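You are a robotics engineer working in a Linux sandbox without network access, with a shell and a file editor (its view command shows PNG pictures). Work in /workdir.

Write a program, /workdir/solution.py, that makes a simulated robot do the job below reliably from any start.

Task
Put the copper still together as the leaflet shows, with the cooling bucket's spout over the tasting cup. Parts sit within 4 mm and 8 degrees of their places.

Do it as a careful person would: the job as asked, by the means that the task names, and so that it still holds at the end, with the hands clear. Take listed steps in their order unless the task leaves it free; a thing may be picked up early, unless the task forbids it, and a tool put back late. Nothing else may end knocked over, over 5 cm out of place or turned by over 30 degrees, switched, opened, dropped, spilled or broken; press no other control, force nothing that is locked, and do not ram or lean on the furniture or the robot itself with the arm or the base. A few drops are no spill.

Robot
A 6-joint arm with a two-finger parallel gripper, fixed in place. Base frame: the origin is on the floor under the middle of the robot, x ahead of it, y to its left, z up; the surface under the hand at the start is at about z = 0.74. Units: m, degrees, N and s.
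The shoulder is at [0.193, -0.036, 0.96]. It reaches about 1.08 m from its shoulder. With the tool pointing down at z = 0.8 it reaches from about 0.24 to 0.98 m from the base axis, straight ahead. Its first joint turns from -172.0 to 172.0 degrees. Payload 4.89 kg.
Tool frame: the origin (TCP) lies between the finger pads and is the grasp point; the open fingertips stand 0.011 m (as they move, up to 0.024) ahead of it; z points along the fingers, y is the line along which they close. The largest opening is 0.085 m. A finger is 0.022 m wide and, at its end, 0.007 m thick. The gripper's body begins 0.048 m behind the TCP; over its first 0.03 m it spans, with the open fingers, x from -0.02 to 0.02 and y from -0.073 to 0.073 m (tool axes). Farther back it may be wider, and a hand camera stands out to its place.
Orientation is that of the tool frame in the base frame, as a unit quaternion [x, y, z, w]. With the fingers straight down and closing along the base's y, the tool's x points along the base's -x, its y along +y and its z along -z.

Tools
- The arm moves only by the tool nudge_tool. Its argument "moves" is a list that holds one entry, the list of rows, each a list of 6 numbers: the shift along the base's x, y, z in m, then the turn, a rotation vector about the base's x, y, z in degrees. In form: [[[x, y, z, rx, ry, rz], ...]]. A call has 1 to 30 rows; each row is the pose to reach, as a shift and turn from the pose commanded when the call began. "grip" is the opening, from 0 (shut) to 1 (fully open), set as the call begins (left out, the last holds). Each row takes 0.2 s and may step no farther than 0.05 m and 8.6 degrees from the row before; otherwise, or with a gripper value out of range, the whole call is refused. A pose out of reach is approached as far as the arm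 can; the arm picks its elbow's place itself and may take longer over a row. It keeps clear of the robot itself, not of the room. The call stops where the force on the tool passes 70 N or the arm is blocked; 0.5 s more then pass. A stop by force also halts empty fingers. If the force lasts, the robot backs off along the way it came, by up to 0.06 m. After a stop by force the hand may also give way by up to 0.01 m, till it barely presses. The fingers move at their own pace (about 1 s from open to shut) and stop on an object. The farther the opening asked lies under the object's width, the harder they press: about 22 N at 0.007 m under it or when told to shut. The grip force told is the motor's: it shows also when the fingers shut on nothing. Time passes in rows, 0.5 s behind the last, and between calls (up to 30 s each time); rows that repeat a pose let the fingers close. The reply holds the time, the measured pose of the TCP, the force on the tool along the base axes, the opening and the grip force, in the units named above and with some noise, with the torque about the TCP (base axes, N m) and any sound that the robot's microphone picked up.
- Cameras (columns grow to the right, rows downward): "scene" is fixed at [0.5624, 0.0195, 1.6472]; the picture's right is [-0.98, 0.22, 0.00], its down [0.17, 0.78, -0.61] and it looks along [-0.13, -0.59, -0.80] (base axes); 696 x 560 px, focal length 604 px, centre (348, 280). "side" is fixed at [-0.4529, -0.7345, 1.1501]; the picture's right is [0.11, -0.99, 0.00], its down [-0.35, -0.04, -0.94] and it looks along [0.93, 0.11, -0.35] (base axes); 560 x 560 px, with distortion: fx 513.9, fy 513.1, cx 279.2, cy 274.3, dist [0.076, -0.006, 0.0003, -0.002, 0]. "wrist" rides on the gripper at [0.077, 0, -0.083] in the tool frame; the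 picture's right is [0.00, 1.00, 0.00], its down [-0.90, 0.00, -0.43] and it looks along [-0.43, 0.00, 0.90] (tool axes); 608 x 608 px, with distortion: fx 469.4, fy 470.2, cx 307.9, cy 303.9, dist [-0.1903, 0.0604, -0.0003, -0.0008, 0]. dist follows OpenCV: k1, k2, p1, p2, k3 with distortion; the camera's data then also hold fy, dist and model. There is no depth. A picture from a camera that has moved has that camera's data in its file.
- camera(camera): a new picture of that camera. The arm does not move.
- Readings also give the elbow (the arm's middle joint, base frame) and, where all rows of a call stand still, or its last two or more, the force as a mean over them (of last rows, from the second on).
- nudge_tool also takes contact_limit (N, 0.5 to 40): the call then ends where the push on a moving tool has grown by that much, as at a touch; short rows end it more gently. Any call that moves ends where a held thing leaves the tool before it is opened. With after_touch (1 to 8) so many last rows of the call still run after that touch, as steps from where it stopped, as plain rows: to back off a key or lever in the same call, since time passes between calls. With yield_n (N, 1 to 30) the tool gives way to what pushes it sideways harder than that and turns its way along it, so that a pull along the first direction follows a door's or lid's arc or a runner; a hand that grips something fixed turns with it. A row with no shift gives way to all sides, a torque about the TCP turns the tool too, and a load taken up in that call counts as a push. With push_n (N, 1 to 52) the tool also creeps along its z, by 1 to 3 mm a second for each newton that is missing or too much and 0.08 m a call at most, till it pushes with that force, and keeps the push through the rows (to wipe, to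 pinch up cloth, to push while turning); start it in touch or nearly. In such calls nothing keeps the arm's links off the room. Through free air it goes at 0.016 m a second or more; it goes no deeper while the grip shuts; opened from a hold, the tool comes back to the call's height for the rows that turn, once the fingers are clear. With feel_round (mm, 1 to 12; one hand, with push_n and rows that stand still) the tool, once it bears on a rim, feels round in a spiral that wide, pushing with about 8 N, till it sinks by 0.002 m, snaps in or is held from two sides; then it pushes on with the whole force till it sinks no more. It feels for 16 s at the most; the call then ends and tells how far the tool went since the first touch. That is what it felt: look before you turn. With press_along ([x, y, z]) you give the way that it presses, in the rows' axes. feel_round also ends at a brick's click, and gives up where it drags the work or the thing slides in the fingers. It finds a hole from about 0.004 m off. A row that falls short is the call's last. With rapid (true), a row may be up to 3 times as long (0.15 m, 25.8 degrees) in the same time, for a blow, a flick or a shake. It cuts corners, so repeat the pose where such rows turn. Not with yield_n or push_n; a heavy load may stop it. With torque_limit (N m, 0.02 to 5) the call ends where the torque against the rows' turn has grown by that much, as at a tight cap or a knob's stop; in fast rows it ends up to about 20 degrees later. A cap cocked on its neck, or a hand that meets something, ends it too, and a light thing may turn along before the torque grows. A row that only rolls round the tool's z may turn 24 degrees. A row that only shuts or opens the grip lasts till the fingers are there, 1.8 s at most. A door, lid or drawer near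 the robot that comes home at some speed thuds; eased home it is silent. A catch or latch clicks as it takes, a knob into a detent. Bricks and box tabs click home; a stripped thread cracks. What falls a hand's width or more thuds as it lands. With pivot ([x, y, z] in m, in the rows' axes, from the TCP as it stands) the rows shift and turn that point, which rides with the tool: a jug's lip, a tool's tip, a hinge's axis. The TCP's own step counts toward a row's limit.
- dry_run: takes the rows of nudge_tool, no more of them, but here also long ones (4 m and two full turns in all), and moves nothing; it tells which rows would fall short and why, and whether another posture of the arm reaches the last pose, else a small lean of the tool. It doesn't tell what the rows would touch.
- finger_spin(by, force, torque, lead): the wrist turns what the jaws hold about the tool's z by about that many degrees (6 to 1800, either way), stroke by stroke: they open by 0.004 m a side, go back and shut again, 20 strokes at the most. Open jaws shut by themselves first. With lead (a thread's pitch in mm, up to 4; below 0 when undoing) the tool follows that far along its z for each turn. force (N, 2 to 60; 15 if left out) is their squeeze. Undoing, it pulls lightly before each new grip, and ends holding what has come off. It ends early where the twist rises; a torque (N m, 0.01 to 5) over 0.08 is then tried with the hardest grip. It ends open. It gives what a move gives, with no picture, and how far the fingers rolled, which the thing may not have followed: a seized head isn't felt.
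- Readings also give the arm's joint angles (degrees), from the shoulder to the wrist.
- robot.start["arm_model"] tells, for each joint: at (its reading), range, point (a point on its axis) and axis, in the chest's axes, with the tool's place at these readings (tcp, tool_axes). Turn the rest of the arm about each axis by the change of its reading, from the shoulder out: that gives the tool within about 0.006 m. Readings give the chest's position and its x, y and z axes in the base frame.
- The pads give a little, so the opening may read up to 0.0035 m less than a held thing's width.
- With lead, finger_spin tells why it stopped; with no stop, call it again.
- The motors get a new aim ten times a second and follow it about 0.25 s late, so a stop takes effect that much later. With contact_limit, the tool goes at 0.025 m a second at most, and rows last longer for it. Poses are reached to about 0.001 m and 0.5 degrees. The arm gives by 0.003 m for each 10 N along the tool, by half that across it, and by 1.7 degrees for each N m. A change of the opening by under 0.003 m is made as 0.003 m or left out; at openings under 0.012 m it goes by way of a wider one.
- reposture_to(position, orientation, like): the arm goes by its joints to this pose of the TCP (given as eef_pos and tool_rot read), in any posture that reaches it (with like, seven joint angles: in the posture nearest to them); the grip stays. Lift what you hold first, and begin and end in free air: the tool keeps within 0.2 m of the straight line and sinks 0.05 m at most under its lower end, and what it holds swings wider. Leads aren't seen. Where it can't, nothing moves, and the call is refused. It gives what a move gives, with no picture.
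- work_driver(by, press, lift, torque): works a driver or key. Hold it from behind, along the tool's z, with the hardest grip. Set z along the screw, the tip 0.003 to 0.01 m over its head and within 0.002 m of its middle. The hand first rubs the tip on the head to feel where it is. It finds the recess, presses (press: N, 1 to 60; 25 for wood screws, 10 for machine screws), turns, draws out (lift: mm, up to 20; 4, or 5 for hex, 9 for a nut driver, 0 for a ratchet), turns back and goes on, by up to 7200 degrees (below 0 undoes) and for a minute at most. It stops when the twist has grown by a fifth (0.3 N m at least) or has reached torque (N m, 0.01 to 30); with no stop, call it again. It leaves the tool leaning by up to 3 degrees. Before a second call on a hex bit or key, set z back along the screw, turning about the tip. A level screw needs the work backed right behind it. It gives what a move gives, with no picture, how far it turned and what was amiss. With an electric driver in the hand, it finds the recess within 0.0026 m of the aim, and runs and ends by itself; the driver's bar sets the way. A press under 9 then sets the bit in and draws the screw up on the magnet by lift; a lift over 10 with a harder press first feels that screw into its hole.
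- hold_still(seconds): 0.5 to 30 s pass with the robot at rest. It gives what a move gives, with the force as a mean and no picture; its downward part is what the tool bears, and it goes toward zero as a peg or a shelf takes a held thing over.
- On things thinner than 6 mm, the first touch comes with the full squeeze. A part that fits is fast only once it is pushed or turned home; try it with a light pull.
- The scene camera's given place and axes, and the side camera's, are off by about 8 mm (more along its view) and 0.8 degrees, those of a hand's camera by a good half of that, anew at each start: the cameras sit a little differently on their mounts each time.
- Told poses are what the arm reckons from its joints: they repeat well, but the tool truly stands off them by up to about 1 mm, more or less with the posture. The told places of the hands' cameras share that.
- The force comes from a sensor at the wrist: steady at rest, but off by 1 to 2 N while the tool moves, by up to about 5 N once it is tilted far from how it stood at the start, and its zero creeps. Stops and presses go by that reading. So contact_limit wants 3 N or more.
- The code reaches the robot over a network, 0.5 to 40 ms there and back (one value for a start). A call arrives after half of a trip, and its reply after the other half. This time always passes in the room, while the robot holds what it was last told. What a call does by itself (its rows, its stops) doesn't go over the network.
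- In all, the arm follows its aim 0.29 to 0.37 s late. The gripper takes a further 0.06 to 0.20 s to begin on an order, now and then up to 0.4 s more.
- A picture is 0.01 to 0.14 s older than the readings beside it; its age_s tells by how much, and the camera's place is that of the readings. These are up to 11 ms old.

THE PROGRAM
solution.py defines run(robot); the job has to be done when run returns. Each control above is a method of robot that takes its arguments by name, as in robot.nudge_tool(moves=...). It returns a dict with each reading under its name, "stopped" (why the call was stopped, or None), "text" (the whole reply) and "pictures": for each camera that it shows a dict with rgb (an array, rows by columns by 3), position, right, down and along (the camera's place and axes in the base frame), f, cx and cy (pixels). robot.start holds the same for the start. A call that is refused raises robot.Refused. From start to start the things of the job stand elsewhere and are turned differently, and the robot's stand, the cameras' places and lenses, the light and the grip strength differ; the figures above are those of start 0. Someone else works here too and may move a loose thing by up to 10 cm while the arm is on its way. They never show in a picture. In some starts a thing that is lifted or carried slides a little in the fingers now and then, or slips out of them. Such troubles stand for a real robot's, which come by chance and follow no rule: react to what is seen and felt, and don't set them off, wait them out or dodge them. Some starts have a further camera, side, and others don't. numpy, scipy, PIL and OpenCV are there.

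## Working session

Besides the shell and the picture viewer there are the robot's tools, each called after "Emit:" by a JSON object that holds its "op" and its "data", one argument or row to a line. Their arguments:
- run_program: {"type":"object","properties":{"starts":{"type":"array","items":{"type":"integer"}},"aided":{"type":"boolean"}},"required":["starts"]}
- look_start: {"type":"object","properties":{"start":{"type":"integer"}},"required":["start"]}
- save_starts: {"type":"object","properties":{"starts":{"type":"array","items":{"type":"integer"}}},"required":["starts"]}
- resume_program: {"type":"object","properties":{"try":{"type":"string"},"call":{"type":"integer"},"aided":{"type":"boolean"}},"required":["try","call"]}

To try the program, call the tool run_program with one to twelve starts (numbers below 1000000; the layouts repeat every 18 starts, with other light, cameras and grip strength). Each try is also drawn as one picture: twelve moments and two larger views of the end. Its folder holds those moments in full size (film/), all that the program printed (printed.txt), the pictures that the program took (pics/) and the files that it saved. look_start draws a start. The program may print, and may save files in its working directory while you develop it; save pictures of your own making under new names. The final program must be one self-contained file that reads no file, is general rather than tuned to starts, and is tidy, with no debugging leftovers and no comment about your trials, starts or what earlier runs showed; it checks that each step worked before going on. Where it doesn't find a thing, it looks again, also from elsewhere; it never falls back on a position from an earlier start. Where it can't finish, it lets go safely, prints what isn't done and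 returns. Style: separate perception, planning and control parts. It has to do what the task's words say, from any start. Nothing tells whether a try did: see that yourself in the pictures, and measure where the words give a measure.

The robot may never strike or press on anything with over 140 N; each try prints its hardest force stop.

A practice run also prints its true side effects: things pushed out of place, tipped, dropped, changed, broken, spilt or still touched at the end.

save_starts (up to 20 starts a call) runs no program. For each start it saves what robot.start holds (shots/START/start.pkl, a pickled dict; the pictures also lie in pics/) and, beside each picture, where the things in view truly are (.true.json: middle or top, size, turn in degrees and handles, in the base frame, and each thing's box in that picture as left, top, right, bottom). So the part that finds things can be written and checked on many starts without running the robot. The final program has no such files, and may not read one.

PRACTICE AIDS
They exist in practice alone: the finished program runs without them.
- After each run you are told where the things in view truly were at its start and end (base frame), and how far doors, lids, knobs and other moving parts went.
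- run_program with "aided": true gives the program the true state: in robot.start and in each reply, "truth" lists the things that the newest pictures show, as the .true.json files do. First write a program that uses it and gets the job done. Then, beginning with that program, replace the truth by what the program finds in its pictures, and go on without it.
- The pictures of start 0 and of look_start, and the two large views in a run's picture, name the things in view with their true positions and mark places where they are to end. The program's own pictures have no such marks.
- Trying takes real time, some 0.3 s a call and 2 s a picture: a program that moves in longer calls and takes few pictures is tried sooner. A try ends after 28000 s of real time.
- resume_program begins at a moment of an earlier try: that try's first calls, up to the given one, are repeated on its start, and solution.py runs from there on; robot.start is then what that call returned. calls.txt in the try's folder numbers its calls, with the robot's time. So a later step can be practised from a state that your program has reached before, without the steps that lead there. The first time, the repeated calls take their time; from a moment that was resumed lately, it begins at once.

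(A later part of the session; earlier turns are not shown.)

```bash
cd /workdir && cat src/d_view.py src/e_find.py
```

```text
# ======================================================================================
# Perception
# ======================================================================================

# How the materials look beside the table's wood: logarithms of red over green, blue over green and
# green. Each row is one mode with its share, mean, spreads and correlations.
PALETTE = (
    (WOOD, 1.0, (0.00, 0.00, -0.05), (0.025, 0.035, 0.25), (-0.4, -0.2, -0.1)),
    (COPPER, 0.1, (0.81, -0.03, -2.35), (0.178, 0.189, 0.30), (-0.2, -0.1, -0.7)),
    (COPPER, 0.5, (0.49, -0.40, -1.16), (0.083, 0.138, 0.21), (-0.7, -0.4, 0.2)),
    (COPPER, 0.4, (0.31, -0.16, -0.61), (0.122, 0.109, 0.42), (-0.8, -0.6, 0.7)),
    (BRASS, 0.3, (0.12, -0.47, -0.84), (0.067, 0.191, 0.29), (-0.3, 0.1, 0.1)),
    (BRASS, 0.7, (0.03, -0.38, -0.11), (0.036, 0.125, 0.32), (-0.5, -0.3, -0.1)),
    (IRON, 0.6, (0.00, 0.03, -1.18), (0.060, 0.097, 0.32), (-0.8, -0.4, 0.3)),
    (IRON, 0.4, (-0.15, 0.23, -0.93), (0.029, 0.031, 0.27), (-0.3, -0.2, 0.2)),
    (SLATE, 1.0, (-0.24, 0.28, -0.39), (0.026, 0.028, 0.20), (-0.3, 0.1, 0.0)),
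    (WHITE, 0.2, (-0.08, 0.14, -0.35), (0.078, 0.117, 0.21), (-0.9, 0.0, 0.0)),
    (WHITE, 0.8, (-0.17, 0.21, 0.05), (0.027, 0.033, 0.39), (-0.3, 0.0, 0.3)),
    (BLUE, 1.0, (-0.20, 0.41, -0.46), (0.053, 0.077, 0.18), (-0.7, 0.2, -0.2)),
    (WALNUT, 0.2, (0.21, -0.02, -1.39), (0.097, 0.087, 0.35), (-0.5, -0.8, 0.4)),
    (WALNUT, 0.8, (0.05, 0.17, -0.74), (0.048, 0.036, 0.20), (-0.5, -0.4, 0.2)))
TONE_LOW, TONE_STEP, TONE_BINS = np.array([-0.6, -1.1, -3.0]), np.array([0.02, 0.02, 0.1]), 90


@lru_cache(maxsize=None)
def palette_table():
    """For each tone, how well each material explains it beside the best one, from 0 to 255."""
    tones = TONE_LOW + TONE_STEP * (np.indices([TONE_BINS] * 3).reshape(3, -1).T + 0.5)
    odds = np.zeros((len(tones), len(MATERIALS)), np.float32)
    for material, share, mean, spreads, (ab, ac, bc) in PALETTE:
        cover = np.outer(spreads, spreads) * [[1, ab, ac], [ab, 1, bc], [ac, bc, 1]]
        square = np.sum((tones - mean) @ np.linalg.inv(cover) * (tones - mean), axis=1)
        odds[:, material] += share * np.exp(-square / 2) / np.sqrt(np.linalg.det(cover))
    return (255 * np.sqrt(odds / np.maximum(odds.max(axis=1, keepdims=True), 0.05))).astype(np.uint8)


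class Camera:
    """What is learnt about the hand camera: its mount in the tool frame and its colour cast."""

    TINTS = (np.arange(0.0, 0.4, 0.01), np.arange(-0.5, -0.1, 0.01))

    def __init__(self):
        self.mount = TOLD_MOUNT.copy()
        self.counts = 0

    def learn(self, tones):
        self.counts = self.counts + np.histogram2d(*tones[::4, ::4, :2].reshape(-1, 2).T,
                                                   self.TINTS)[0]

    def wood(self):
        """The commonest warm tint so far, which is that of the table."""
        peak = np.unravel_index(ndimage.gaussian_filter(self.counts, 1).argmax(), self.counts.shape)
        return np.array([edges[index] + 0.005 for edges, index in zip(self.TINTS, peak)])


class View:
    """One picture of the hand camera, with the tool's pose and the opening of the fingers."""

    def __init__(self, picture, camera, gap):
        told = pose(picture["position"])
        axes = np.array([picture["right"], picture["down"], picture["along"]], float).T
        told[:3, :3] = Rotation.from_matrix(axes).as_matrix()
        self.camera, self.tool, self.gap = camera, told @ inverse(TOLD_MOUNT), gap
        self.focal = np.array([picture["f"], picture.get("fy", picture["f"])], float)
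        self.centre = np.array([picture["cx"], picture["cy"]], float)
        self.lens = np.array(picture.get("dist", np.zeros(5)), float)
        self.rgb = np.ascontiguousarray(picture["rgb"])
        self.size = np.array(self.rgb.shape[1::-1])
        camera.learn(self.tones())

    @property
    def pose(self):
        return self.tool @ self.camera.mount

    @property
    def eye(self):
        return self.pose[:3, 3]

    @property
    def hand(self):
        return hand_shape(round(self.gap / MM)), self.tool

    def tones(self):
        red, green, blue = cv2.split(
            np.log(cv2.GaussianBlur(self.rgb.astype(np.float32), (0, 0), 0.8) + 8))
        return np.dstack([red - green, blue - green, green])

    @cached_property
    def materials(self):
        """For each pixel, how well each material explains its colour, from 0 to 255."""
        tones, tint = self.tones(), self.camera.wood()
        wood = np.abs(tones[..., :2] - tint).max(axis=2) < 0.03
        light = np.median(tones[wood, 2]) if wood.mean() > 0.03 else np.median(tones[..., 2])
        bins = np.clip((tones - [*tint, light] - TONE_LOW) / TONE_STEP, 0, TONE_BINS - 1).astype(int)
        return palette_table()[bins @ [TONE_BINS ** 2, TONE_BINS, 1]]

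    @cached_property
    def smooth(self):
        """The picture with its dark tones lifted and its grain evened out."""
        return cv2.GaussianBlur(np.sqrt(self.rgb.astype(np.float32) + 20) * 16, (0, 0), 0.7)

    def project(self, points):
        local = apply(inverse(self.pose), points)
        depth = np.maximum(local[..., 2], 1e-6)
        x, y = local[..., 0] / depth, local[..., 1] / depth
        k1, k2, p1, p2, k3 = self.lens
        square = np.minimum(x * x + y * y, 2.0)
        gain = 1 + square * (k1 + square * (k2 + square * k3))
        bent = np.stack([x * gain + 2 * p1 * x * y + p2 * (square + 2 * x * x),
                         y * gain + 2 * p2 * x * y + p1 * (square + 2 * y * y)], axis=-1)
        return bent * self.focal + self.centre

    def rays(self, pixels):
        matrix = np.array([[self.focal[0], 0, self.centre[0]], [0, self.focal[1], self.centre[1]],
                           [0, 0, 1]])
        flat = cv2.undistortPoints(np.array(pixels, float).reshape(-1, 1, 2), matrix, self.lens)
        return unit(np.c_[flat[:, 0], np.ones(len(flat))]) @ self.pose[:3, :3].T

    def inside(self, pixels, margin=3):
        return np.all((pixels > margin) & (pixels < self.size - 1 - margin), axis=-1)

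    def cast(self, bodies, rays):
        return cast(bodies, self.eye, rays)

    def sees(self, points, bodies=()):
        """Which points lie in the picture, hidden neither by the bodies nor by the hand."""
        seen = self.inside(self.project(points))
        offsets = points[seen] - self.eye
        depth, _ = self.cast([*bodies, self.hand], unit(offsets))
        seen[seen] = depth > np.linalg.norm(offsets, axis=1) - 0.3 * MM
        return seen


def sample(image, pixels):
    """Bilinear samples of an image at a two-dimensional array of pixels."""
    return cv2.remap(image, pixels.astype(np.float32), None, cv2.INTER_LINEAR,
                     borderMode=cv2.BORDER_REPLICATE)


class Contour:
    """The edges of a posed shape that one view should show, and the search for them."""

    STEP = 0.5
    FAINT = 3.0

    def __init__(self, view, shape, place, others=()):
        points, tangents, normals = shape.outline(apply(inverse(place), view.eye))
        seen = view.sees(apply(place, points + 0.15 * MM * normals), [(shape, place), *others])
        self.view, self.share = view, float(seen.mean())
        self.points, self.tangents = points[seen], tangents[seen]

    def __len__(self):
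        return len(self.points)

    def lines(self, place):
        """Each edge point in space and in the picture, with the picture's normal to the edge."""
        points = apply(place, self.points)
        pixels = self.view.project(points)
        along = unit(self.view.project(points + 1e-4 * self.tangents @ place[:3, :3].T) - pixels)
        return points, pixels, np.c_[-along[:, 1], along[:, 0]]

    def strengths(self, pixels, normals, reach):
        """How clear an edge of the right direction is at offsets along the normals."""
        offsets = np.arange(-reach - 2 * self.STEP, reach + 2.5 * self.STEP, self.STEP)
        line = pixels[:, None] + offsets[:, None] * normals[:, None]
        along = np.c_[normals[:, 1], -normals[:, 0]][:, None]
        left, middle, right = (sample(self.view.smooth, line + k * along) for k in (-1, 0, 1))
        mean = (left + middle + right) / 3
        across = np.linalg.norm(mean[:, 2:] - mean[:, :-2], axis=2) / (2 * self.STEP)
        sideways = np.linalg.norm(right - left, axis=2)[:, 1:-1] / 2
        return offsets[1:-1], across * across ** 2 / (across ** 2 + 4 * sideways ** 2 + 1e-6)

    def match(self, place, spread):
        """The nearest clear edge in the picture for each point: its offset and its weight."""
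        points, pixels, normals = self.lines(place)
        offsets, strength = self.strengths(pixels, normals, np.ceil(2.5 * spread))
        before, here, after = strength[:, :-2], strength[:, 1:-1], strength[:, 2:]
        peak = (here > before) & (here >= after)
        bend = np.minimum(before + after - 2 * here, -1e-6)
        where = offsets[1:-1] + self.STEP * np.clip((before - after) / (2 * bend), -1, 1)
        clear = here ** 2 / (here ** 2 + (2 * self.FAINT) ** 2)
        weight = peak * clear * np.exp(-0.5 * (where / spread) ** 2)
        total = weight.sum(axis=1)
        offset = np.sum(weight * where, axis=1) / (total + 1e-9)
        slopes = np.stack([np.sum((self.view.project(points + 1e-5 * axis) - pixels) * normals,
                                  axis=1) / 1e-5 for axis in np.eye(3)], axis=1)
        return points, slopes, offset, total / (total + 0.3)


def twist_rows(points, slopes, pivot):
    return np.hstack([slopes, np.cross(points - pivot, slopes)])


SLIDE = np.array([0.02, 0.02, 0, 0, 0, 0])
SLIDE_AND_TURN = np.array([0.02, 0.02, 0, 0, 0, 0.3])
ANY_WAY = np.array([0.02, 0.02, 0.02, 0.3, 0.3, 0.3])


def fit(shape, place, views, freedom, others=(), spreads=(4, 2.5, 1.5, 1.0, 0.7), axes=np.eye(3)):
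    """Move a shape till its edges lie on those in the pictures.

    The freedom gives the likely size of the shift along and the turn about each of the axes.
    """
    basis = np.kron(np.eye(2), axes) * freedom
    for spread in spreads:
        contours = [c for c in (Contour(v, shape, place, others) for v in views) if len(c) > 5]
        for _ in range(4 if contours else 0):
            pivot = apply(place, shape.middle)
            normal, right = 30 * np.eye(6), np.zeros(6)
            for contour in contours:
                points, slopes, offset, weight = contour.match(place, spread)
                rows = twist_rows(points, slopes, pivot) @ basis
                normal += (rows.T * weight) @ rows
                right += (rows.T * weight) @ offset
            place = twisted(place, 1.4 * basis @ np.linalg.solve(normal, right), pivot)
    return place


def calibrate(camera, bodies, views, spreads=(8, 5, 3, 2, 1.5, 1.0, 1.0)):
    """Find the hand camera's true mount from views of things that stand on the table.

    Moves the mount and returns the things' poses.
    """
    places = [place for _, place in bodies]
    free = np.diag(SLIDE_AND_TURN)[:, [0, 1, 5]]
    count = 6 + 3 * len(bodies)
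    for spread in spreads:
        contours = [(index, Contour(view, shape, places[index]))
                    for index, (shape, _) in enumerate(bodies) for view in views]
        for _ in range(4):
            normal, right = 30 * np.eye(count), np.zeros(count)
            for index, contour in contours:
                if len(contour) < 20:
                    continue
                view = contour.view
                points, slopes, offset, weight = contour.match(places[index], spread)
                rows = np.zeros((len(points), count))
                rows[:, :6] = -twist_rows(points, slopes, view.eye) @ np.kron(
                    np.eye(2), view.tool[:3, :3]) * ANY_WAY
                rows[:, 6 + 3 * index:9 + 3 * index] = twist_rows(
                    points, slopes, places[index][:3, 3]) @ free
                normal += (rows.T * weight) @ rows
                right += (rows.T * weight) @ offset
            step = 1.4 * np.linalg.solve(normal, right)
            camera.mount = twisted(camera.mount, step[:6] * ANY_WAY, camera.mount[:3, 3])
            places = [twisted(place, free @ step[6 + 3 * index:9 + 3 * index], place[:3, 3])
                      for index, place in enumerate(places)]
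    return places


class Evidence:
    """A coarse picture of what known bodies leave unexplained in a view.

    Its channels are the materials, with wood standing for all that looks as expected, and a last
    one that tells where the hand is out of the way.
    """

    STEP = 3

    def __init__(self, view, known):
        self.view, self.known = view, list(known)

    @cached_property
    def picture(self):
        view = self.view
        pixels = np.dstack(np.meshgrid(*(np.arange(0, size, self.STEP) for size in view.size)))
        rays, size = view.rays(pixels), (*pixels.shape[:2], 1)
        colours = view.materials[::self.STEP, ::self.STEP].astype(np.float32)
        stuff = np.maximum(view.cast(self.known, rays)[1], WOOD).reshape(size)
        expected = np.take_along_axis(colours, stuff, axis=2)
        colours *= 1 - expected / 255
        colours[..., WOOD] = expected[..., 0]
        free = ndimage.binary_erosion(np.isinf(view.cast([view.hand], rays)[0]).reshape(size[:2]))
        return (np.dstack([colours, np.full(size, 255)]) * free[..., None]).astype(np.uint8)

    def at(self, pixels):
        return cv2.remap(self.picture, (pixels / self.STEP).astype(np.float32), None,
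                         cv2.INTER_LINEAR)


def spread_sample(skin, count):
    """Some points of a skin, with the rarer materials given more than their share."""
    kinds = skin[:, 6].astype(int)
    chance = np.bincount(kinds)[kinds] ** -0.5
    return skin[np.random.default_rng(0).choice(len(skin), count, p=chance / chance.sum())]


def align(shape, place, clues, ranges, pivot, axes=np.eye(3)):
    """Move a shape by up to the ranges, along and about the axes, till it covers its colours.

    The pivot of the turns is a point of the shape.
    """
    skin = spread_sample(shape.skin, 400)
    stuff, steps = skin[:, 6].astype(int), np.linspace(-1, 1, 61)
    clues = [clue for clue in clues
             if clue.view.inside(clue.view.project(apply(place, skin[:, :3]))).mean() > 0.2]
    ways = (np.kron(np.eye(2), axes) * ranges).T[np.flatnonzero(ranges)]
    for scale in (1.0, 0.7, 0.25):
        for way in ways:
            moves = np.array([twisted(place, step * scale * way, apply(place, pivot))
                              for step in steps])
            turns = moves[:, :3, :3].transpose(0, 2, 1)
            points, normals = skin[:, :3] @ turns + moves[:, None, :3, 3], skin[:, 3:6] @ turns
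            score = -0.3 * steps ** 2
            for clue in clues:
                facing = np.clip(4 * np.sum(unit(clue.view.eye - points) * normals, axis=2), 0, 1)
                found = clue.at(clue.view.project(points)) / 255
                own = found[:, np.arange(len(skin)), stuff]
                gain = 0.3 - np.maximum(found[..., WOOD], 0.6 * (1 - own))
                score += np.sum(facing * gain * (found[..., -1] > 0.99), axis=1)
            place = moves[ndimage.gaussian_filter1d(score, 0.7).argmax()]
    return place


class TableMap:
    """The outline of the table, a convex polygon, as far as the views have shown it."""

    def __init__(self):
        steps = np.arange(-1.4, 1.4, 0.01)
        self.points = np.dstack([*np.meshgrid(steps, steps), np.full((len(steps),) * 2, TABLE)])
        self.balance, self.outline = np.zeros(self.points.shape[:2]), np.zeros((0, 2))

    def add(self, view):
        pixels = view.project(self.points)
        seen = view.inside(pixels) & (np.linalg.norm(self.points - view.eye, axis=2) < 0.8)
        seen[seen] = view.sees(self.points[seen])
        self.balance += seen * (sample(view.materials[..., WOOD], pixels) / 255 - 0.6)
        labels, number = ndimage.label(ndimage.binary_opening(self.balance > 0, iterations=2))
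        if number:
            largest = labels == 1 + np.bincount(labels.ravel())[1:].argmax()
            self.outline = cv2.convexHull(self.points[largest][:, :2].astype(np.float32))[:, 0]


def depth_inside(polygon, points):
    """How far points lie inside a convex polygon that runs anticlockwise."""
    if len(polygon) < 3:
        return np.full(np.shape(points)[:-1], -np.inf)
    along = unit(np.roll(polygon, -1, axis=0) - polygon)
    inward = np.c_[-along[:, 1], along[:, 0]]
    return np.min(np.asarray(points)[..., :2] @ inward.T - np.sum(polygon * inward, axis=1), axis=-1)


class Votes:
    """For a grid of points over the table, the materials that the views show in line with them."""

    CELL, LAYER, LAYERS, BLOCK = 4 * MM, 8 * MM, 15, 8

    def __init__(self, clues, area, margin):
        self.low = area.min(axis=0) - margin
        blocks = np.ceil((area.max(axis=0) + margin - self.low) / self.CELL / self.BLOCK).astype(int)
        knots = np.dstack(np.meshgrid(*((np.arange(n) + 0.5) * self.BLOCK - 0.5 for n in blocks)))
        self.area, self.size = area, blocks * self.BLOCK
        total = np.zeros((self.LAYERS, *self.size[::-1], len(MATERIALS) + 1), np.uint16)
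        for clue in clues:
            for layer in range(self.LAYERS):
                height = np.full(knots.shape[:2], TABLE + (layer + 0.5) * self.LAYER)
                pixels = clue.view.project(np.dstack([self.low + knots * self.CELL, height]))
                rows, columns = np.nonzero(clue.view.inside(pixels, -60))
                if not len(rows):
                    continue
                top, left = rows.min(), columns.min()
                pixels = cv2.resize(pixels[top:rows.max() + 1, left:columns.max() + 1], None,
                                    fx=self.BLOCK, fy=self.BLOCK)
                patch = total[layer, top * self.BLOCK:, left * self.BLOCK:]
                patch[:len(pixels), :pixels.shape[1]] += clue.at(pixels)
        count = total[..., -1].astype(np.float32) + 60
        self.shares = np.stack([(255 * (total[..., m] / count)).astype(np.uint8) for m in MATERIALS])

    def peaks(self, shape, rest, yaws, number):
        """The likeliest poses of a shape that rests in a given way, each with a rough score."""
        points, stuff, weights = pattern(shape, rest.tobytes())
        stride = int(np.clip(shape.reach / 0.04, 1, 3))
        cells = np.dstack(np.meshgrid(*(np.arange(0, n, stride) for n in self.size)))
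        inside = depth_inside(self.area, self.low + cells * self.CELL) > 0
        layers = stuff * self.LAYERS + (points[:, 2] // self.LAYER).astype(int)
        starts, flat = cells[inside] @ [1, self.size[0]], self.shares.ravel()
        scores = np.zeros((len(yaws), *inside.shape), np.float32)
        for score, yaw in zip(scores, yaws):
            shifts = np.round(apply(pose(yaw=yaw), points)[:, :2] / self.CELL).astype(int)
            offsets = layers * self.size.prod() + shifts @ [1, self.size[0]]
            sums = np.zeros((2, len(starts)), np.float32)
            for offset, material, weight in zip(offsets, stuff, weights):
                sums[int(material == WOOD)] += weight * flat.take(starts + offset, mode="clip")
            score[inside] = sums[0] * sums[1] / 255 ** 2
        summits = (scores == ndimage.maximum_filter(scores, (3, 7, 7), mode="wrap")) & (scores > 0.01)
        best = np.argwhere(summits)[np.argsort(-scores[summits])[:number]]
        return [(scores[turn, row, column],
                 pose((*(self.low + cells[row, column] * self.CELL), TABLE), yaws[turn]) @ rest)
                for turn, row, column in best]


@lru_cache(maxsize=None)
def pattern(shape, rest_bytes, count=150):
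    """Points on and around a resting shape with the materials that views from above show there."""
    rest = np.frombuffer(rest_bytes).reshape(4, 4)
    low = apply(rest, shape.skin[:, :3])[:, 2] < Votes.LAYERS * Votes.LAYER
    points = apply(rest, spread_sample(shape.skin[low], 12 * count)[:, :3])
    angles = 2.4 * np.arange(11 * count)[:, None]
    points[count:, :2] += np.hstack([np.cos(angles), np.sin(angles)]) * max(0.012, shape.reach / 14)
    points[:, 2] = (np.clip(points[:, 2] // Votes.LAYER, 0, Votes.LAYERS - 1) + 0.5) * Votes.LAYER
    shares = np.zeros((len(points), len(MATERIALS)))
    for eye in [0.6 * UP] + [0.55 * UP + 0.25 * direction(angle) for angle in range(0, 360, 60)]:
        _, stuff = shape.cast(apply(inverse(rest), eye), unit(points - eye) @ rest[:3, :3])
        shares[np.arange(len(points)), np.maximum(stuff, WOOD)] += 1
    index, stuff = np.nonzero(shares >= 3)
    weights = shares[index, stuff] ** 2
    for side in (stuff == WOOD, stuff != WOOD):
        weights[np.flatnonzero(side)[count:]] = 0
        weights[side] /= weights[side].sum()
    used = weights > 0
    return points[index[used]], stuff[used], weights[used].astype(np.float32)


def likeness(shape, place, views, others=()):
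    """How well the views bear out a shape at a pose: about 0.6 to 1 if it is there.

    The score joins edges, colours and the clearness of the surroundings. It is None where the
    views show too little of that place to tell.
    """
    edges, colours, borders, shown = [], [], [], 0.0
    for view in views:
        contour = Contour(view, shape, place, others)
        if len(contour) < 10:
            continue
        edges.append(contour.match(place, 1.0)[3])
        outline = contour.lines(place)[1]
        low, high = outline.min(axis=0), outline.max(axis=0)
        step = max(1, int(np.sqrt(np.prod(high - low + 1) / 900)))
        low, high = np.maximum(low - 4 * step, 0), np.minimum(high + 4 * step, view.size - 1)
        pixels = np.dstack(np.meshgrid(*(np.arange(int(a), int(b), step) for a, b in zip(low, high))))
        rays = view.rays(pixels)
        (depth, stuff), (behind, other), (hand, _) = (
            view.cast(bodies, rays) for bodies in ([(shape, place)], others, [view.hand]))
        seen = view.materials[pixels[..., 1], pixels[..., 0]].reshape(len(rays), -1) / 255
        own = (depth < behind) & np.isinf(hand)
        with_it, without = (seen[np.arange(len(rays)), np.maximum(m, WOOD)] for m in (stuff, other))
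        colours.append((with_it * (1 - without))[own & (stuff != other)])
        body = np.isfinite(depth).reshape(pixels.shape[:2])
        ring = ndimage.binary_dilation(body, iterations=4) & ~ndimage.binary_dilation(body)
        borders.append(1 - (seen[:, np.unique(stuff[own])].max(axis=1, initial=0)
                            * (1 - without))[ring.ravel() & np.isinf(hand)])
        shown += contour.share
    if shown < 0.15:
        return None
    return float(np.prod([np.mean(np.concatenate([[0.7], *values]))
                          for values in (edges, colours, borders)]) / 0.7)
```

```bash
cd /workdir && cat src/e_world.py src/f_kin.py src/g_plan.py
```

```text
@lru_cache(maxsize=None)
def rests(part):
    """The ways in which a part can rest on the table, upright first, as poses about its middle."""
    shape = part.shape
    centre = shape.skin[:, :3].mean(axis=0)
    hull = ConvexHull(shape.cloud)
    downs = hull.equations[:, :3]
    heights = -(hull.equations[:, 3] + downs @ centre)
    found = [-UP]
    for index in np.argsort(heights):
        down, near = downs[index], downs @ downs[index] > np.cos(np.radians(9))
        copies = [apply(pose(yaw=angle), down) for angle in range(0, 360, part.period or 5)]
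        if (heights[index] <= heights[near].min() + 0.05 * MM
                and np.max(np.array(copies) @ np.array(found).T) < np.cos(np.radians(25))):
            found.append(down)
    poses = []
    for down in found:
        turn = pose(roll=180) if down[2] > 0.999 else twisted(
            np.eye(4), np.r_[0, 0, 0, turn_between(down, -UP)], np.zeros(3))
        middle = apply(turn, pivot_of(part))
        poses.append(shifted(turn, (-middle[0], -middle[1], -apply(turn, shape.cloud)[:, 2].min())))
    return poses


def pivot_of(part):
    """The point of a part about which it is turned in a search: on its axis, if it has one."""
    return part.shape.middle * (UP if part.shape.reach < 0.095 and part is not PIPE else 1)


def square(centre, half):
    return np.asarray(centre)[:2] + half * np.array([(-1, -1), (1, -1), (1, 1), (-1, 1)])


class World:
    """Where the things are, as far as the pictures have shown it."""

    SURE = 0.42

    def __init__(self):
        self.poses, self.seated, self.table = {}, [], TableMap()

    def bodies(self, *without):
        return [(part.shape, place) for part, place in self.poses.items() if part not in without]

    def around(self, place, *without):
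        """The bodies that are near enough to a place to hide it or be seen behind it."""
        return [(shape, other) for shape, other in self.bodies(*without)
                if np.linalg.norm(apply(other, shape.middle) - place[:3, 3]) < shape.reach + 0.3]

    def seat(self, part):
        """The pose in which a part belongs, going by where its host is."""
        place = pose(apply(self.poses[part.host], np.array(part.seat) * MM),
                     yaw_of(self.poses[BASE]))
        if part is PIPE:
            socket = apply(self.poses[COIL], 100 * MM * UP)
            place = pose(place[:3, 3], heading(socket - place[:3, 3]))
            place[:2, 3] += (socket - apply(place, (PIPE_SPAN * MM, 0, 0)))[:2] / 2
        return place

    def rate(self, part, place, views, extra=()):
        return likeness(part.shape, place, views, [*self.around(place, part), *extra])

    def refine(self, part, place, views, freedom=None, extra=(), spreads=(4, 2.5, 1.5, 1.0, 0.7)):
        """Fit a part to the views; by default it may slide and turn as it does on a table."""
        if freedom is None:
            freedom = SLIDE_AND_TURN if part.period or tilt_of(place) > 10 else SLIDE
        return fit(part.shape, place, views, freedom, [*self.around(place, part), *extra], spreads)

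    def follow(self, part, views, extra=()):
        """Update a part's pose if it is about where it was. None if the views can't tell."""
        place = self.refine(part, self.poses[part], views, extra=extra)
        score = self.rate(part, place, views, extra)
        if score is not None and score > self.SURE:
            self.poses[part] = place
        return None if score is None else score > self.SURE

    def follow_base(self, views, extra=()):
        """Update the pose of the base and, with it, those of the parts seated on it."""
        before = self.poses[BASE]
        found = self.follow(BASE, views, extra)
        self.carry_along(before)
        return found

    def carry_along(self, before):
        for part in self.seated:
            self.poses[part] = self.poses[BASE] @ inverse(before) @ self.poses[part]

    def sits(self, part):
        """Whether a part is in its seat."""
        place, seat = self.poses[part], self.seat(part)
        turn = wrap(yaw_of(place) - yaw_of(seat), part.period) if part.period > 90 else 0.0
        offset = place[:3, 3] - seat[:3, 3]
        return (np.hypot(*offset[:2]) < 3.2 * MM and abs(offset[2]) < 2.2 * MM
                and tilt_of(place) < 5 and abs(turn) < 5)

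    def pick_out(self, part, votes, clues, fallen=False):
        """The best of the poses that the votes suggest for a part, with its score."""
        shape, large = part.shape, part.shape.reach > 0.12
        ways = rests(part) if fallen else rests(part)[:1]
        if part is PIPE:
            ways = [shifted(ways[0], 12 * MM * UP), *ways[1:]]
        guesses = []
        for rest in ways:
            spins = tilt_of(rest) < 5 and part in (BUCKET, COIL) or (
                not part.period and abs(rest[2, 2]) > 0.99)
            yaws = range(0, 1 if spins else 360 if tilt_of(rest) > 5 else part.period,
                         6 if large else 12)
            turn = np.radians(part.period / 2) if spins else 0.15
            guesses += [(*peak, turn) for peak in votes.peaks(shape, rest, yaws, 4)]
        best = (0.0, None)
        for _, place, turn in sorted(guesses, key=lambda guess: -guess[0])[:8 if fallen else 4]:
            views = [clue.view for clue in clues if clue.view.inside(
                clue.view.project(apply(place, shape.middle)), -600 * shape.reach)]
            lift = 0.0 if large or part is PIPE else 0.025
            level = align(shape, place, clues, np.array([0.012, 0.012, 0, 0, 0, turn]),
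                          pivot_of(part))
            options = [self.refine(part, level, views,
                                   spreads=(8, 5, 3, 2, 1) if large else (4, 2, 1))]
            scores = [self.rate(part, options[0], views) or 0.0]
            if lift and 0.1 < scores[0] < 0.7:
                raised = align(shape, level, clues, np.array([0.01, 0.01, lift, 0, 0, 0]),
                               pivot_of(part))
                options.append(self.refine(part, raised, views, ANY_WAY, spreads=(4, 2, 1)))
                sunk = apply(options[1], shape.cloud)[:, 2].min() < TABLE - 3 * MM
                scores.append(0.0 if sunk else (self.rate(part, options[1], views) or 0.0) - 0.1)
            if max(scores) > best[0]:
                best = (max(scores), options[np.argmax(scores)])
            if best[0] > 0.72 and not large:
                break
        return best

    def search(self, parts, views, area=None, fallen=False, least=SURE):
        """Look for parts anywhere in an area, by default the table. Returns those not found."""
        for part in parts:
            self.poses.pop(part, None)
        clues = [Evidence(view, self.bodies()) for view in views]
        votes = Votes(clues, self.table.outline if area is None else area,
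                      max(part.shape.reach for part in parts) + 0.02)
        for part in parts:
            score, place = self.pick_out(part, votes, clues, fallen)
            if score > least:
                self.poses[part] = place
        return [part for part in parts if part not in self.poses]


# ======================================================================================
# Planning
# ======================================================================================

def tool_pose(position, yaw, pitch=0.0):
    """A tool pose with the fingers down, or pitched from there toward the heading yaw.

    The hand camera stands on the side opposite to that heading.
    """
    return pose(position, yaw, 180 - pitch)


def backed(tool, distance):
    return shifted(tool, -distance * tool[:3, 2])


class Kinematics:
    """The arm's geometry, read from its model.

    A posture is (swing, reach, height, pitch, splay, roll): the first joint's angle, the place of
    the wrist in the arm's plane, and the three angles of the tool against that plane (radians).
    """

    def __init__(self, start):
        model = start["arm_model"]
        points, axes = np.array(model["point"]), np.array(model["axis"])
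        chest = np.array(start["chest position"])
        side = unit(axes[1])
        self.centre = points[0] + chest
        self.offset = (points[5] - points[0]) @ side
        self.upper, self.fore = (np.linalg.norm(np.cross(b - a, side))
                                 for a, b in ((points[1], points[3]), (points[3], points[4])))
        self.span = self.upper + self.fore - 0.01
        self.wrist = abs((points[6] - points[5]) @ axes[5])
        self.hand = (np.array(model["tcp"]) - points[5]) @ axes[6]
        self.swing_limit = np.radians(model["range"][0][1] - 10)
        self.roll_limit = np.radians(model["range"][6][1] - 5)

    def bearing(self, point):
        """The arm's heading when the tool points down at this point."""
        level = np.asarray(point)[:2] - self.centre[:2]
        return heading(level) - np.degrees(np.arcsin(self.offset / max(np.hypot(*level), 0.2)))

    def posture(self, tool):
        forward = tool[:3, 2]
        hub = tool[:3, 3] - self.hand * forward
        swing = np.radians(self.bearing(hub))
        out = np.array([np.cos(swing), np.sin(swing), 0])
        side = np.array([-out[1], out[0], 0])
        pitch, splay = np.arctan2(forward @ out, -forward[2]), np.arcsin(forward @ side)
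        level = unit(side - (side @ forward) * forward)
        roll = np.arctan2(level @ tool[:3, 0], level @ tool[:3, 1])
        reach = (hub - self.centre) @ out - self.wrist * np.cos(pitch)
        height = hub[2] - self.centre[2] - self.wrist * np.sin(pitch)
        return np.array([swing, reach, height, pitch, splay, roll])

    def strain(self, posture):
        """A cost for a posture that is infinite where the arm doesn't reach it with ease."""
        swing, reach, height, pitch, splay, roll = posture
        span = np.hypot(reach, height)
        if (reach < 0.14 or not 0.22 < span < self.span or not -0.95 < pitch < 1.4
                or abs(splay) > 1.05 or abs(roll) > self.roll_limit
                or abs(swing) > self.swing_limit):
            return np.inf
        return np.exp((span - self.span) / 0.015) + splay ** 2 + 0.04 * roll ** 2

    def raised(self, posture, level):
        """The posture with the TCP at least at a level, drawn in if it wouldn't reach there."""
        result = posture.copy()
        result[2] += max(level - self.tool(posture)[2, 3], 0.0)
        result[1] = min(result[1], np.sqrt(max(self.span ** 2 - result[2] ** 2, 0.02)))
        return result

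    @staticmethod
    def effort(begin, end):
        """The length of the way between two postures, with turns counted as lengths too."""
        swing, reach, height, pitch, splay, roll = np.abs(end - begin)
        shift = np.linalg.norm([swing * (max(begin[1], end[1]) + 0.2), reach, height])
        return max(shift + 0.25 * np.hypot(pitch, splay),
                   0.3 * (abs((end - begin)[0] - (end - begin)[5]) + np.hypot(pitch, splay)))

    def tool(self, posture):
        swing, reach, height, pitch, splay, roll = posture
        hub = (reach + self.wrist * np.cos(pitch), self.offset, height + self.wrist * np.sin(pitch))
        turn = pose(hub, 0, 180 - np.degrees(pitch), -np.degrees(splay))
        return (pose(self.centre, np.degrees(swing)) @ turn
                @ pose((0, 0, self.hand), np.degrees(roll)))

    def links(self, posture):
        """Centres of balls, 5.5 cm in radius, that cover the arm from the elbow to the hand."""
        swing, reach, height, pitch, splay, _ = posture
        span = np.hypot(reach, height)
        rise = np.arctan2(height, reach) + np.arccos(
            np.clip((span ** 2 + self.upper ** 2 - self.fore ** 2) / (2 * span * self.upper), -1, 1))
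        elbow = self.upper * np.array([np.cos(rise), 0, np.sin(rise)])
        wrist, side = np.array([reach, 0, height]), np.array([0, self.offset, 0])
        across = np.array([np.cos(pitch), 0, np.sin(pitch)])
        hub = wrist + side + self.wrist * across
        forward = np.array([np.sin(pitch) * np.cos(splay), np.sin(splay),
                            -np.cos(pitch) * np.cos(splay)])
        balls = np.vstack([np.linspace(elbow, wrist, 8), np.linspace(elbow, elbow + 1.2 * side, 4),
                           np.linspace(wrist - 0.1 * side, wrist + side, 4),
                           np.linspace(wrist + side - 0.015 * across, hub, 3),
                           np.linspace(hub - 0.015 * forward, hub + 0.07 * forward, 3)])
        return apply(pose(self.centre, np.degrees(swing)), balls)


OPEN = 0.085
PLAY = 0.016
APPROACH = (0.0, 0.02, 0.045, 0.08, 0.13)


def box_distances(boxes, points, far):
    """For each box, how far the nearest point is from it; negative if one lies inside."""
    points = points[np.all((points > boxes[:, :3].min(axis=0) - far)
                           & (points < boxes[:, 3:].max(axis=0) + far), axis=1)]
    beyond = np.maximum(boxes[:, :3] - points[:, None], points[:, None] - boxes[:, 3:])
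    outside = np.sqrt(np.sum(np.maximum(beyond, 0) ** 2, axis=2))
    return np.min(outside + np.minimum(beyond.max(axis=2), 0), axis=0, initial=far)


def hand_at(gap):
    return hand_boxes(round(min(gap, OPEN) / MM)) * MM


def lowest_corners(boxes, tool):
    return tool[2, 3] + np.minimum(boxes[:, :3] * tool[2, :3], boxes[:, 3:] * tool[2, :3]).sum(axis=1)


@lru_cache(maxsize=None)
def grasps(part):
    """The tool poses in a part's frame that pinch a handle, with their widths and costs."""
    holds, widths, costs = [], [], []
    for handle in part.handles:
        line = np.linspace(handle.start, handle.end, 21) * MM
        length, tip = np.linalg.norm(line[-1] - line[0]), fingertip(handle.width * MM)
        for closing in map(unit, handle.closings):
            down = unit(closing[2] * closing - UP)
            for angle in range(-180, 180, 10):
                forward = Rotation.from_rotvec(angle * closing, degrees=True).apply(down)
                axes = np.c_[np.cross(closing, forward), closing, forward]
                for depth in (-2, 0, 2, 4, 7, 10, 14, 19):
                    for side in (0, -4, 4):
                        middle = np.array([side * MM, 0, tip - depth * MM])
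                        x, _, z = ((line - line[10]) @ axes + middle).T
                        on_pad = (np.abs(x) < 10 * MM) & (z < tip - MM) & (z > tip - 36 * MM)
                        touch = length * on_pad.mean()
                        if touch < 4 * MM:
                            continue
                        hold = pose(line[10] - axes @ middle)
                        hold[:3, :3] = axes
                        holds.append(hold)
                        widths.append(handle.width * MM)
                        costs.append(5 * np.exp(-touch / (5 * MM)) + 0.05 * abs(side)
                                     + 2.5 * np.exp((z[on_pad].mean() - tip) / (4 * MM)))
    return np.array(holds), np.array(widths), np.array(costs)


def fits_hand(part, hold, width):
    """Whether the hand, open and shut, keeps clear of the part that it pinches."""
    points = apply(inverse(hold), part.shape.cloud)
    return all(box_distances(hand_at(gap), points, 0.01).min() > 0
               for gap in (width + 2.5 * MM, width + PLAY))


def copies(period):
    return np.array([pose(yaw=angle) for angle in range(0, 360, period or 15)])


def slant(tools):
    """A cost for tools that don't point straight down."""
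    return (np.degrees(np.arccos(np.clip(-tools[..., 2, 2], -1, 1))) / 25) ** 2


class Space:
    """The room that the arm has among some bodies."""

    FAR, TIGHT = 0.03, 3.5 * MM

    def __init__(self, kinematics, bodies):
        self.kinematics, self.bodies = kinematics, bodies
        self.clouds = [(apply(place, shape.middle), shape.reach, apply(place, shape.cloud))
                       for shape, place in bodies]
        self.tree = cKDTree(np.vstack([np.zeros((1, 3)), *(cloud for *_, cloud in self.clouds)]))

    def room(self, tool, gap, load=None):
        """The least clearance of the arm, the hand and its load, which is points in the tool frame.

        The pads, whose place is known best, count as farther off than they are.
        """
        boxes, centre = hand_at(gap), apply(tool, (0.02, 0, -0.06))
        near = [cloud for middle, reach, cloud in self.clouds
                if np.linalg.norm(middle - centre) < reach + 0.16]
        hand = np.minimum(lowest_corners(boxes, tool) - TABLE, box_distances(
            boxes, apply(inverse(tool), np.vstack([np.zeros((1, 3)), *near])), self.FAR))
        hand[:2] *= 2
        links = self.kinematics.links(self.kinematics.posture(tool))
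        room = min(hand.min(), self.distance(links, 0.06 + self.FAR) - 0.06)
        return room if load is None else min(room, self.distance(apply(tool, load), self.FAR))

    def distance(self, points, far):
        return min(self.tree.query(points, distance_upper_bound=far)[0].min(), far,
                   points[:, 2].min() - TABLE)

    def strain(self, tool):
        return self.kinematics.strain(self.kinematics.posture(tool))

    def stations(self, tool, width, rise):
        """Where the hand comes by, and how open, as it comes or goes empty and with its load."""
        yield from ((backed(tool, distance), width + PLAY) for distance in APPROACH)
        yield from ((shifted(tool, lift * UP), width) for lift in np.linspace(0, rise, 4))

    def best_tool(self, tools, width, rise, bound=np.inf, extra=0.0):
        """Of tool poses at which to take or leave a part, the best one's cost and index."""
        cheap = extra + slant(tools) + [self.strain(tool) for tool in tools]
        best = (bound, None)
        for index in np.argsort(cheap):
            if cheap[index] >= best[0]:
                break
            cost = cheap[index]
            for tool, gap in self.stations(tools[index], width, rise):
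                room = self.room(tool, gap) if np.isfinite(self.strain(tool)) else 0.0
                cost = max(cost, cheap[index] + 4 * np.exp(-room / (5 * MM))
                           if room > self.TIGHT else np.inf)
                if cost >= best[0]:
                    break
            else:
                best = (cost, index)
        return best

    def plan_move(self, part, place, goals):
        """The best way to bring a part to one of the goals: the hold, its width and the goal."""
        holds, widths, costs = grasps(part)
        turns = copies(part.period)
        takes, leaves = place @ turns @ holds[:, None], goals @ holds[:, None]
        leave_floor = slant(leaves).min(axis=1)
        floor = costs + slant(takes).min(axis=1) + leave_floor
        best, plan, tries = 18.0, None, 0
        for index in np.argsort(floor):
            if floor[index] >= best or tries > 25:
                break
            width = widths[index]
            if (not any(np.isfinite(self.strain(tool)) for tool in takes[index])
                    or not fits_hand(part, holds[index], width)):
                continue
            tries += plan is not None
            take, turn = self.best_tool(takes[index], width, 0.04,
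                                        best - costs[index] - leave_floor[index])
            if turn is None:
                continue
            leave, goal = self.best_tool(leaves[index], width, part.depth * MM + 0.03,
                                         best - costs[index] - take)
            if goal is not None:
                best = costs[index] + take + leave
                plan = turns[turn] @ holds[index], width, goals[goal] @ inverse(turns[turn])
        return plan

    def route(self, start, goal, gap, load=None):
        """Postures that lead up from one tool pose, over all that is in the way and down to another."""
        arm = self.kinematics
        first, last = arm.posture(start), arm.posture(goal)
        ends = [self.room(tool, gap, load) for tool in (start, goal)]
        far = np.linalg.norm(start[:2, 3] - goal[:2, 3]) > 0.08

        def clear(begin, end, margin, floor=TABLE - 1):
            for posture in np.linspace(begin, end, 2 + int(arm.effort(begin, end) / 0.015)):
                tool = arm.tool(posture)
                lowest = min(lowest_corners(hand_at(gap), tool).min(),
                             np.inf if load is None else apply(tool, load)[:, 2].min())
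                if lowest < floor or self.room(tool, gap, load) < margin:
                    return False
            return True

        for level in np.arange(min(start[2, 3], goal[2, 3]), 1.3, 0.02):
            up, over = arm.raised(first, level), arm.raised(last, level)
            if (clear(up, over, 0.02, TABLE + 0.12 * far)
                    and clear(first, up, min(ends[0] - MM, 2 * MM))
                    and clear(over, last, min(ends[1] - MM, 2 * MM))):
                return [first, up, over, last]
        return None

    def viewpoints(self, targets, distance, count, hiders, eyes=(), gap=OPEN, load=None):
        """Tool poses from which the camera sees some points, from sides as different as may be."""
        middle, options = targets.mean(axis=0), []
        for yaw in range(0, 360, 30):
            for pitch in (-10, 5, 20, 35):
                tool = tool_pose((0, 0, 0), yaw, pitch)
                camera = tool @ TOLD_MOUNT
                eye = middle - distance * unit(camera[:3, 2] - 0.15 * camera[:3, 1])
                tool[:3, 3] = eye - camera[:3, 3]
                strain = self.strain(tool)
                if np.isfinite(strain) and self.room(tool, gap, load) > 0.025:
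                    depth, _ = cast(hiders, eye, unit(targets - eye))
                    hidden = np.mean(depth < np.linalg.norm(targets - eye, axis=1))
                    options.append((80 * hidden + 10 * (strain + slant(tool)), eye, tool))
        eyes, chosen = list(eyes), []
        while options and len(chosen) < count:
            _, eye, tool = options.pop(np.argmin([
                cost - min([50, *(angle_between(eye - middle, other - middle) for other in eyes)])
                for cost, eye, _ in options]))
            eyes.append(eye)
            chosen.append(tool)
        return sorted(chosen, key=lambda tool: self.kinematics.posture(tool)[5])


def survey_stations(kinematics, rings, pitch):
    """Tool poses high over the table, in rings around the robot."""
    for radius in rings:
        for angle in np.arange(-150, 150, np.degrees(0.26 / (radius + 0.1))):
            tool = tool_pose((kinematics.centre + radius * direction(angle)) * (1, 1, 0)
                             + (TABLE + 0.37) * UP, angle, pitch)
            if np.isfinite(kinematics.strain(kinematics.posture(tool))):
                yield tool
```

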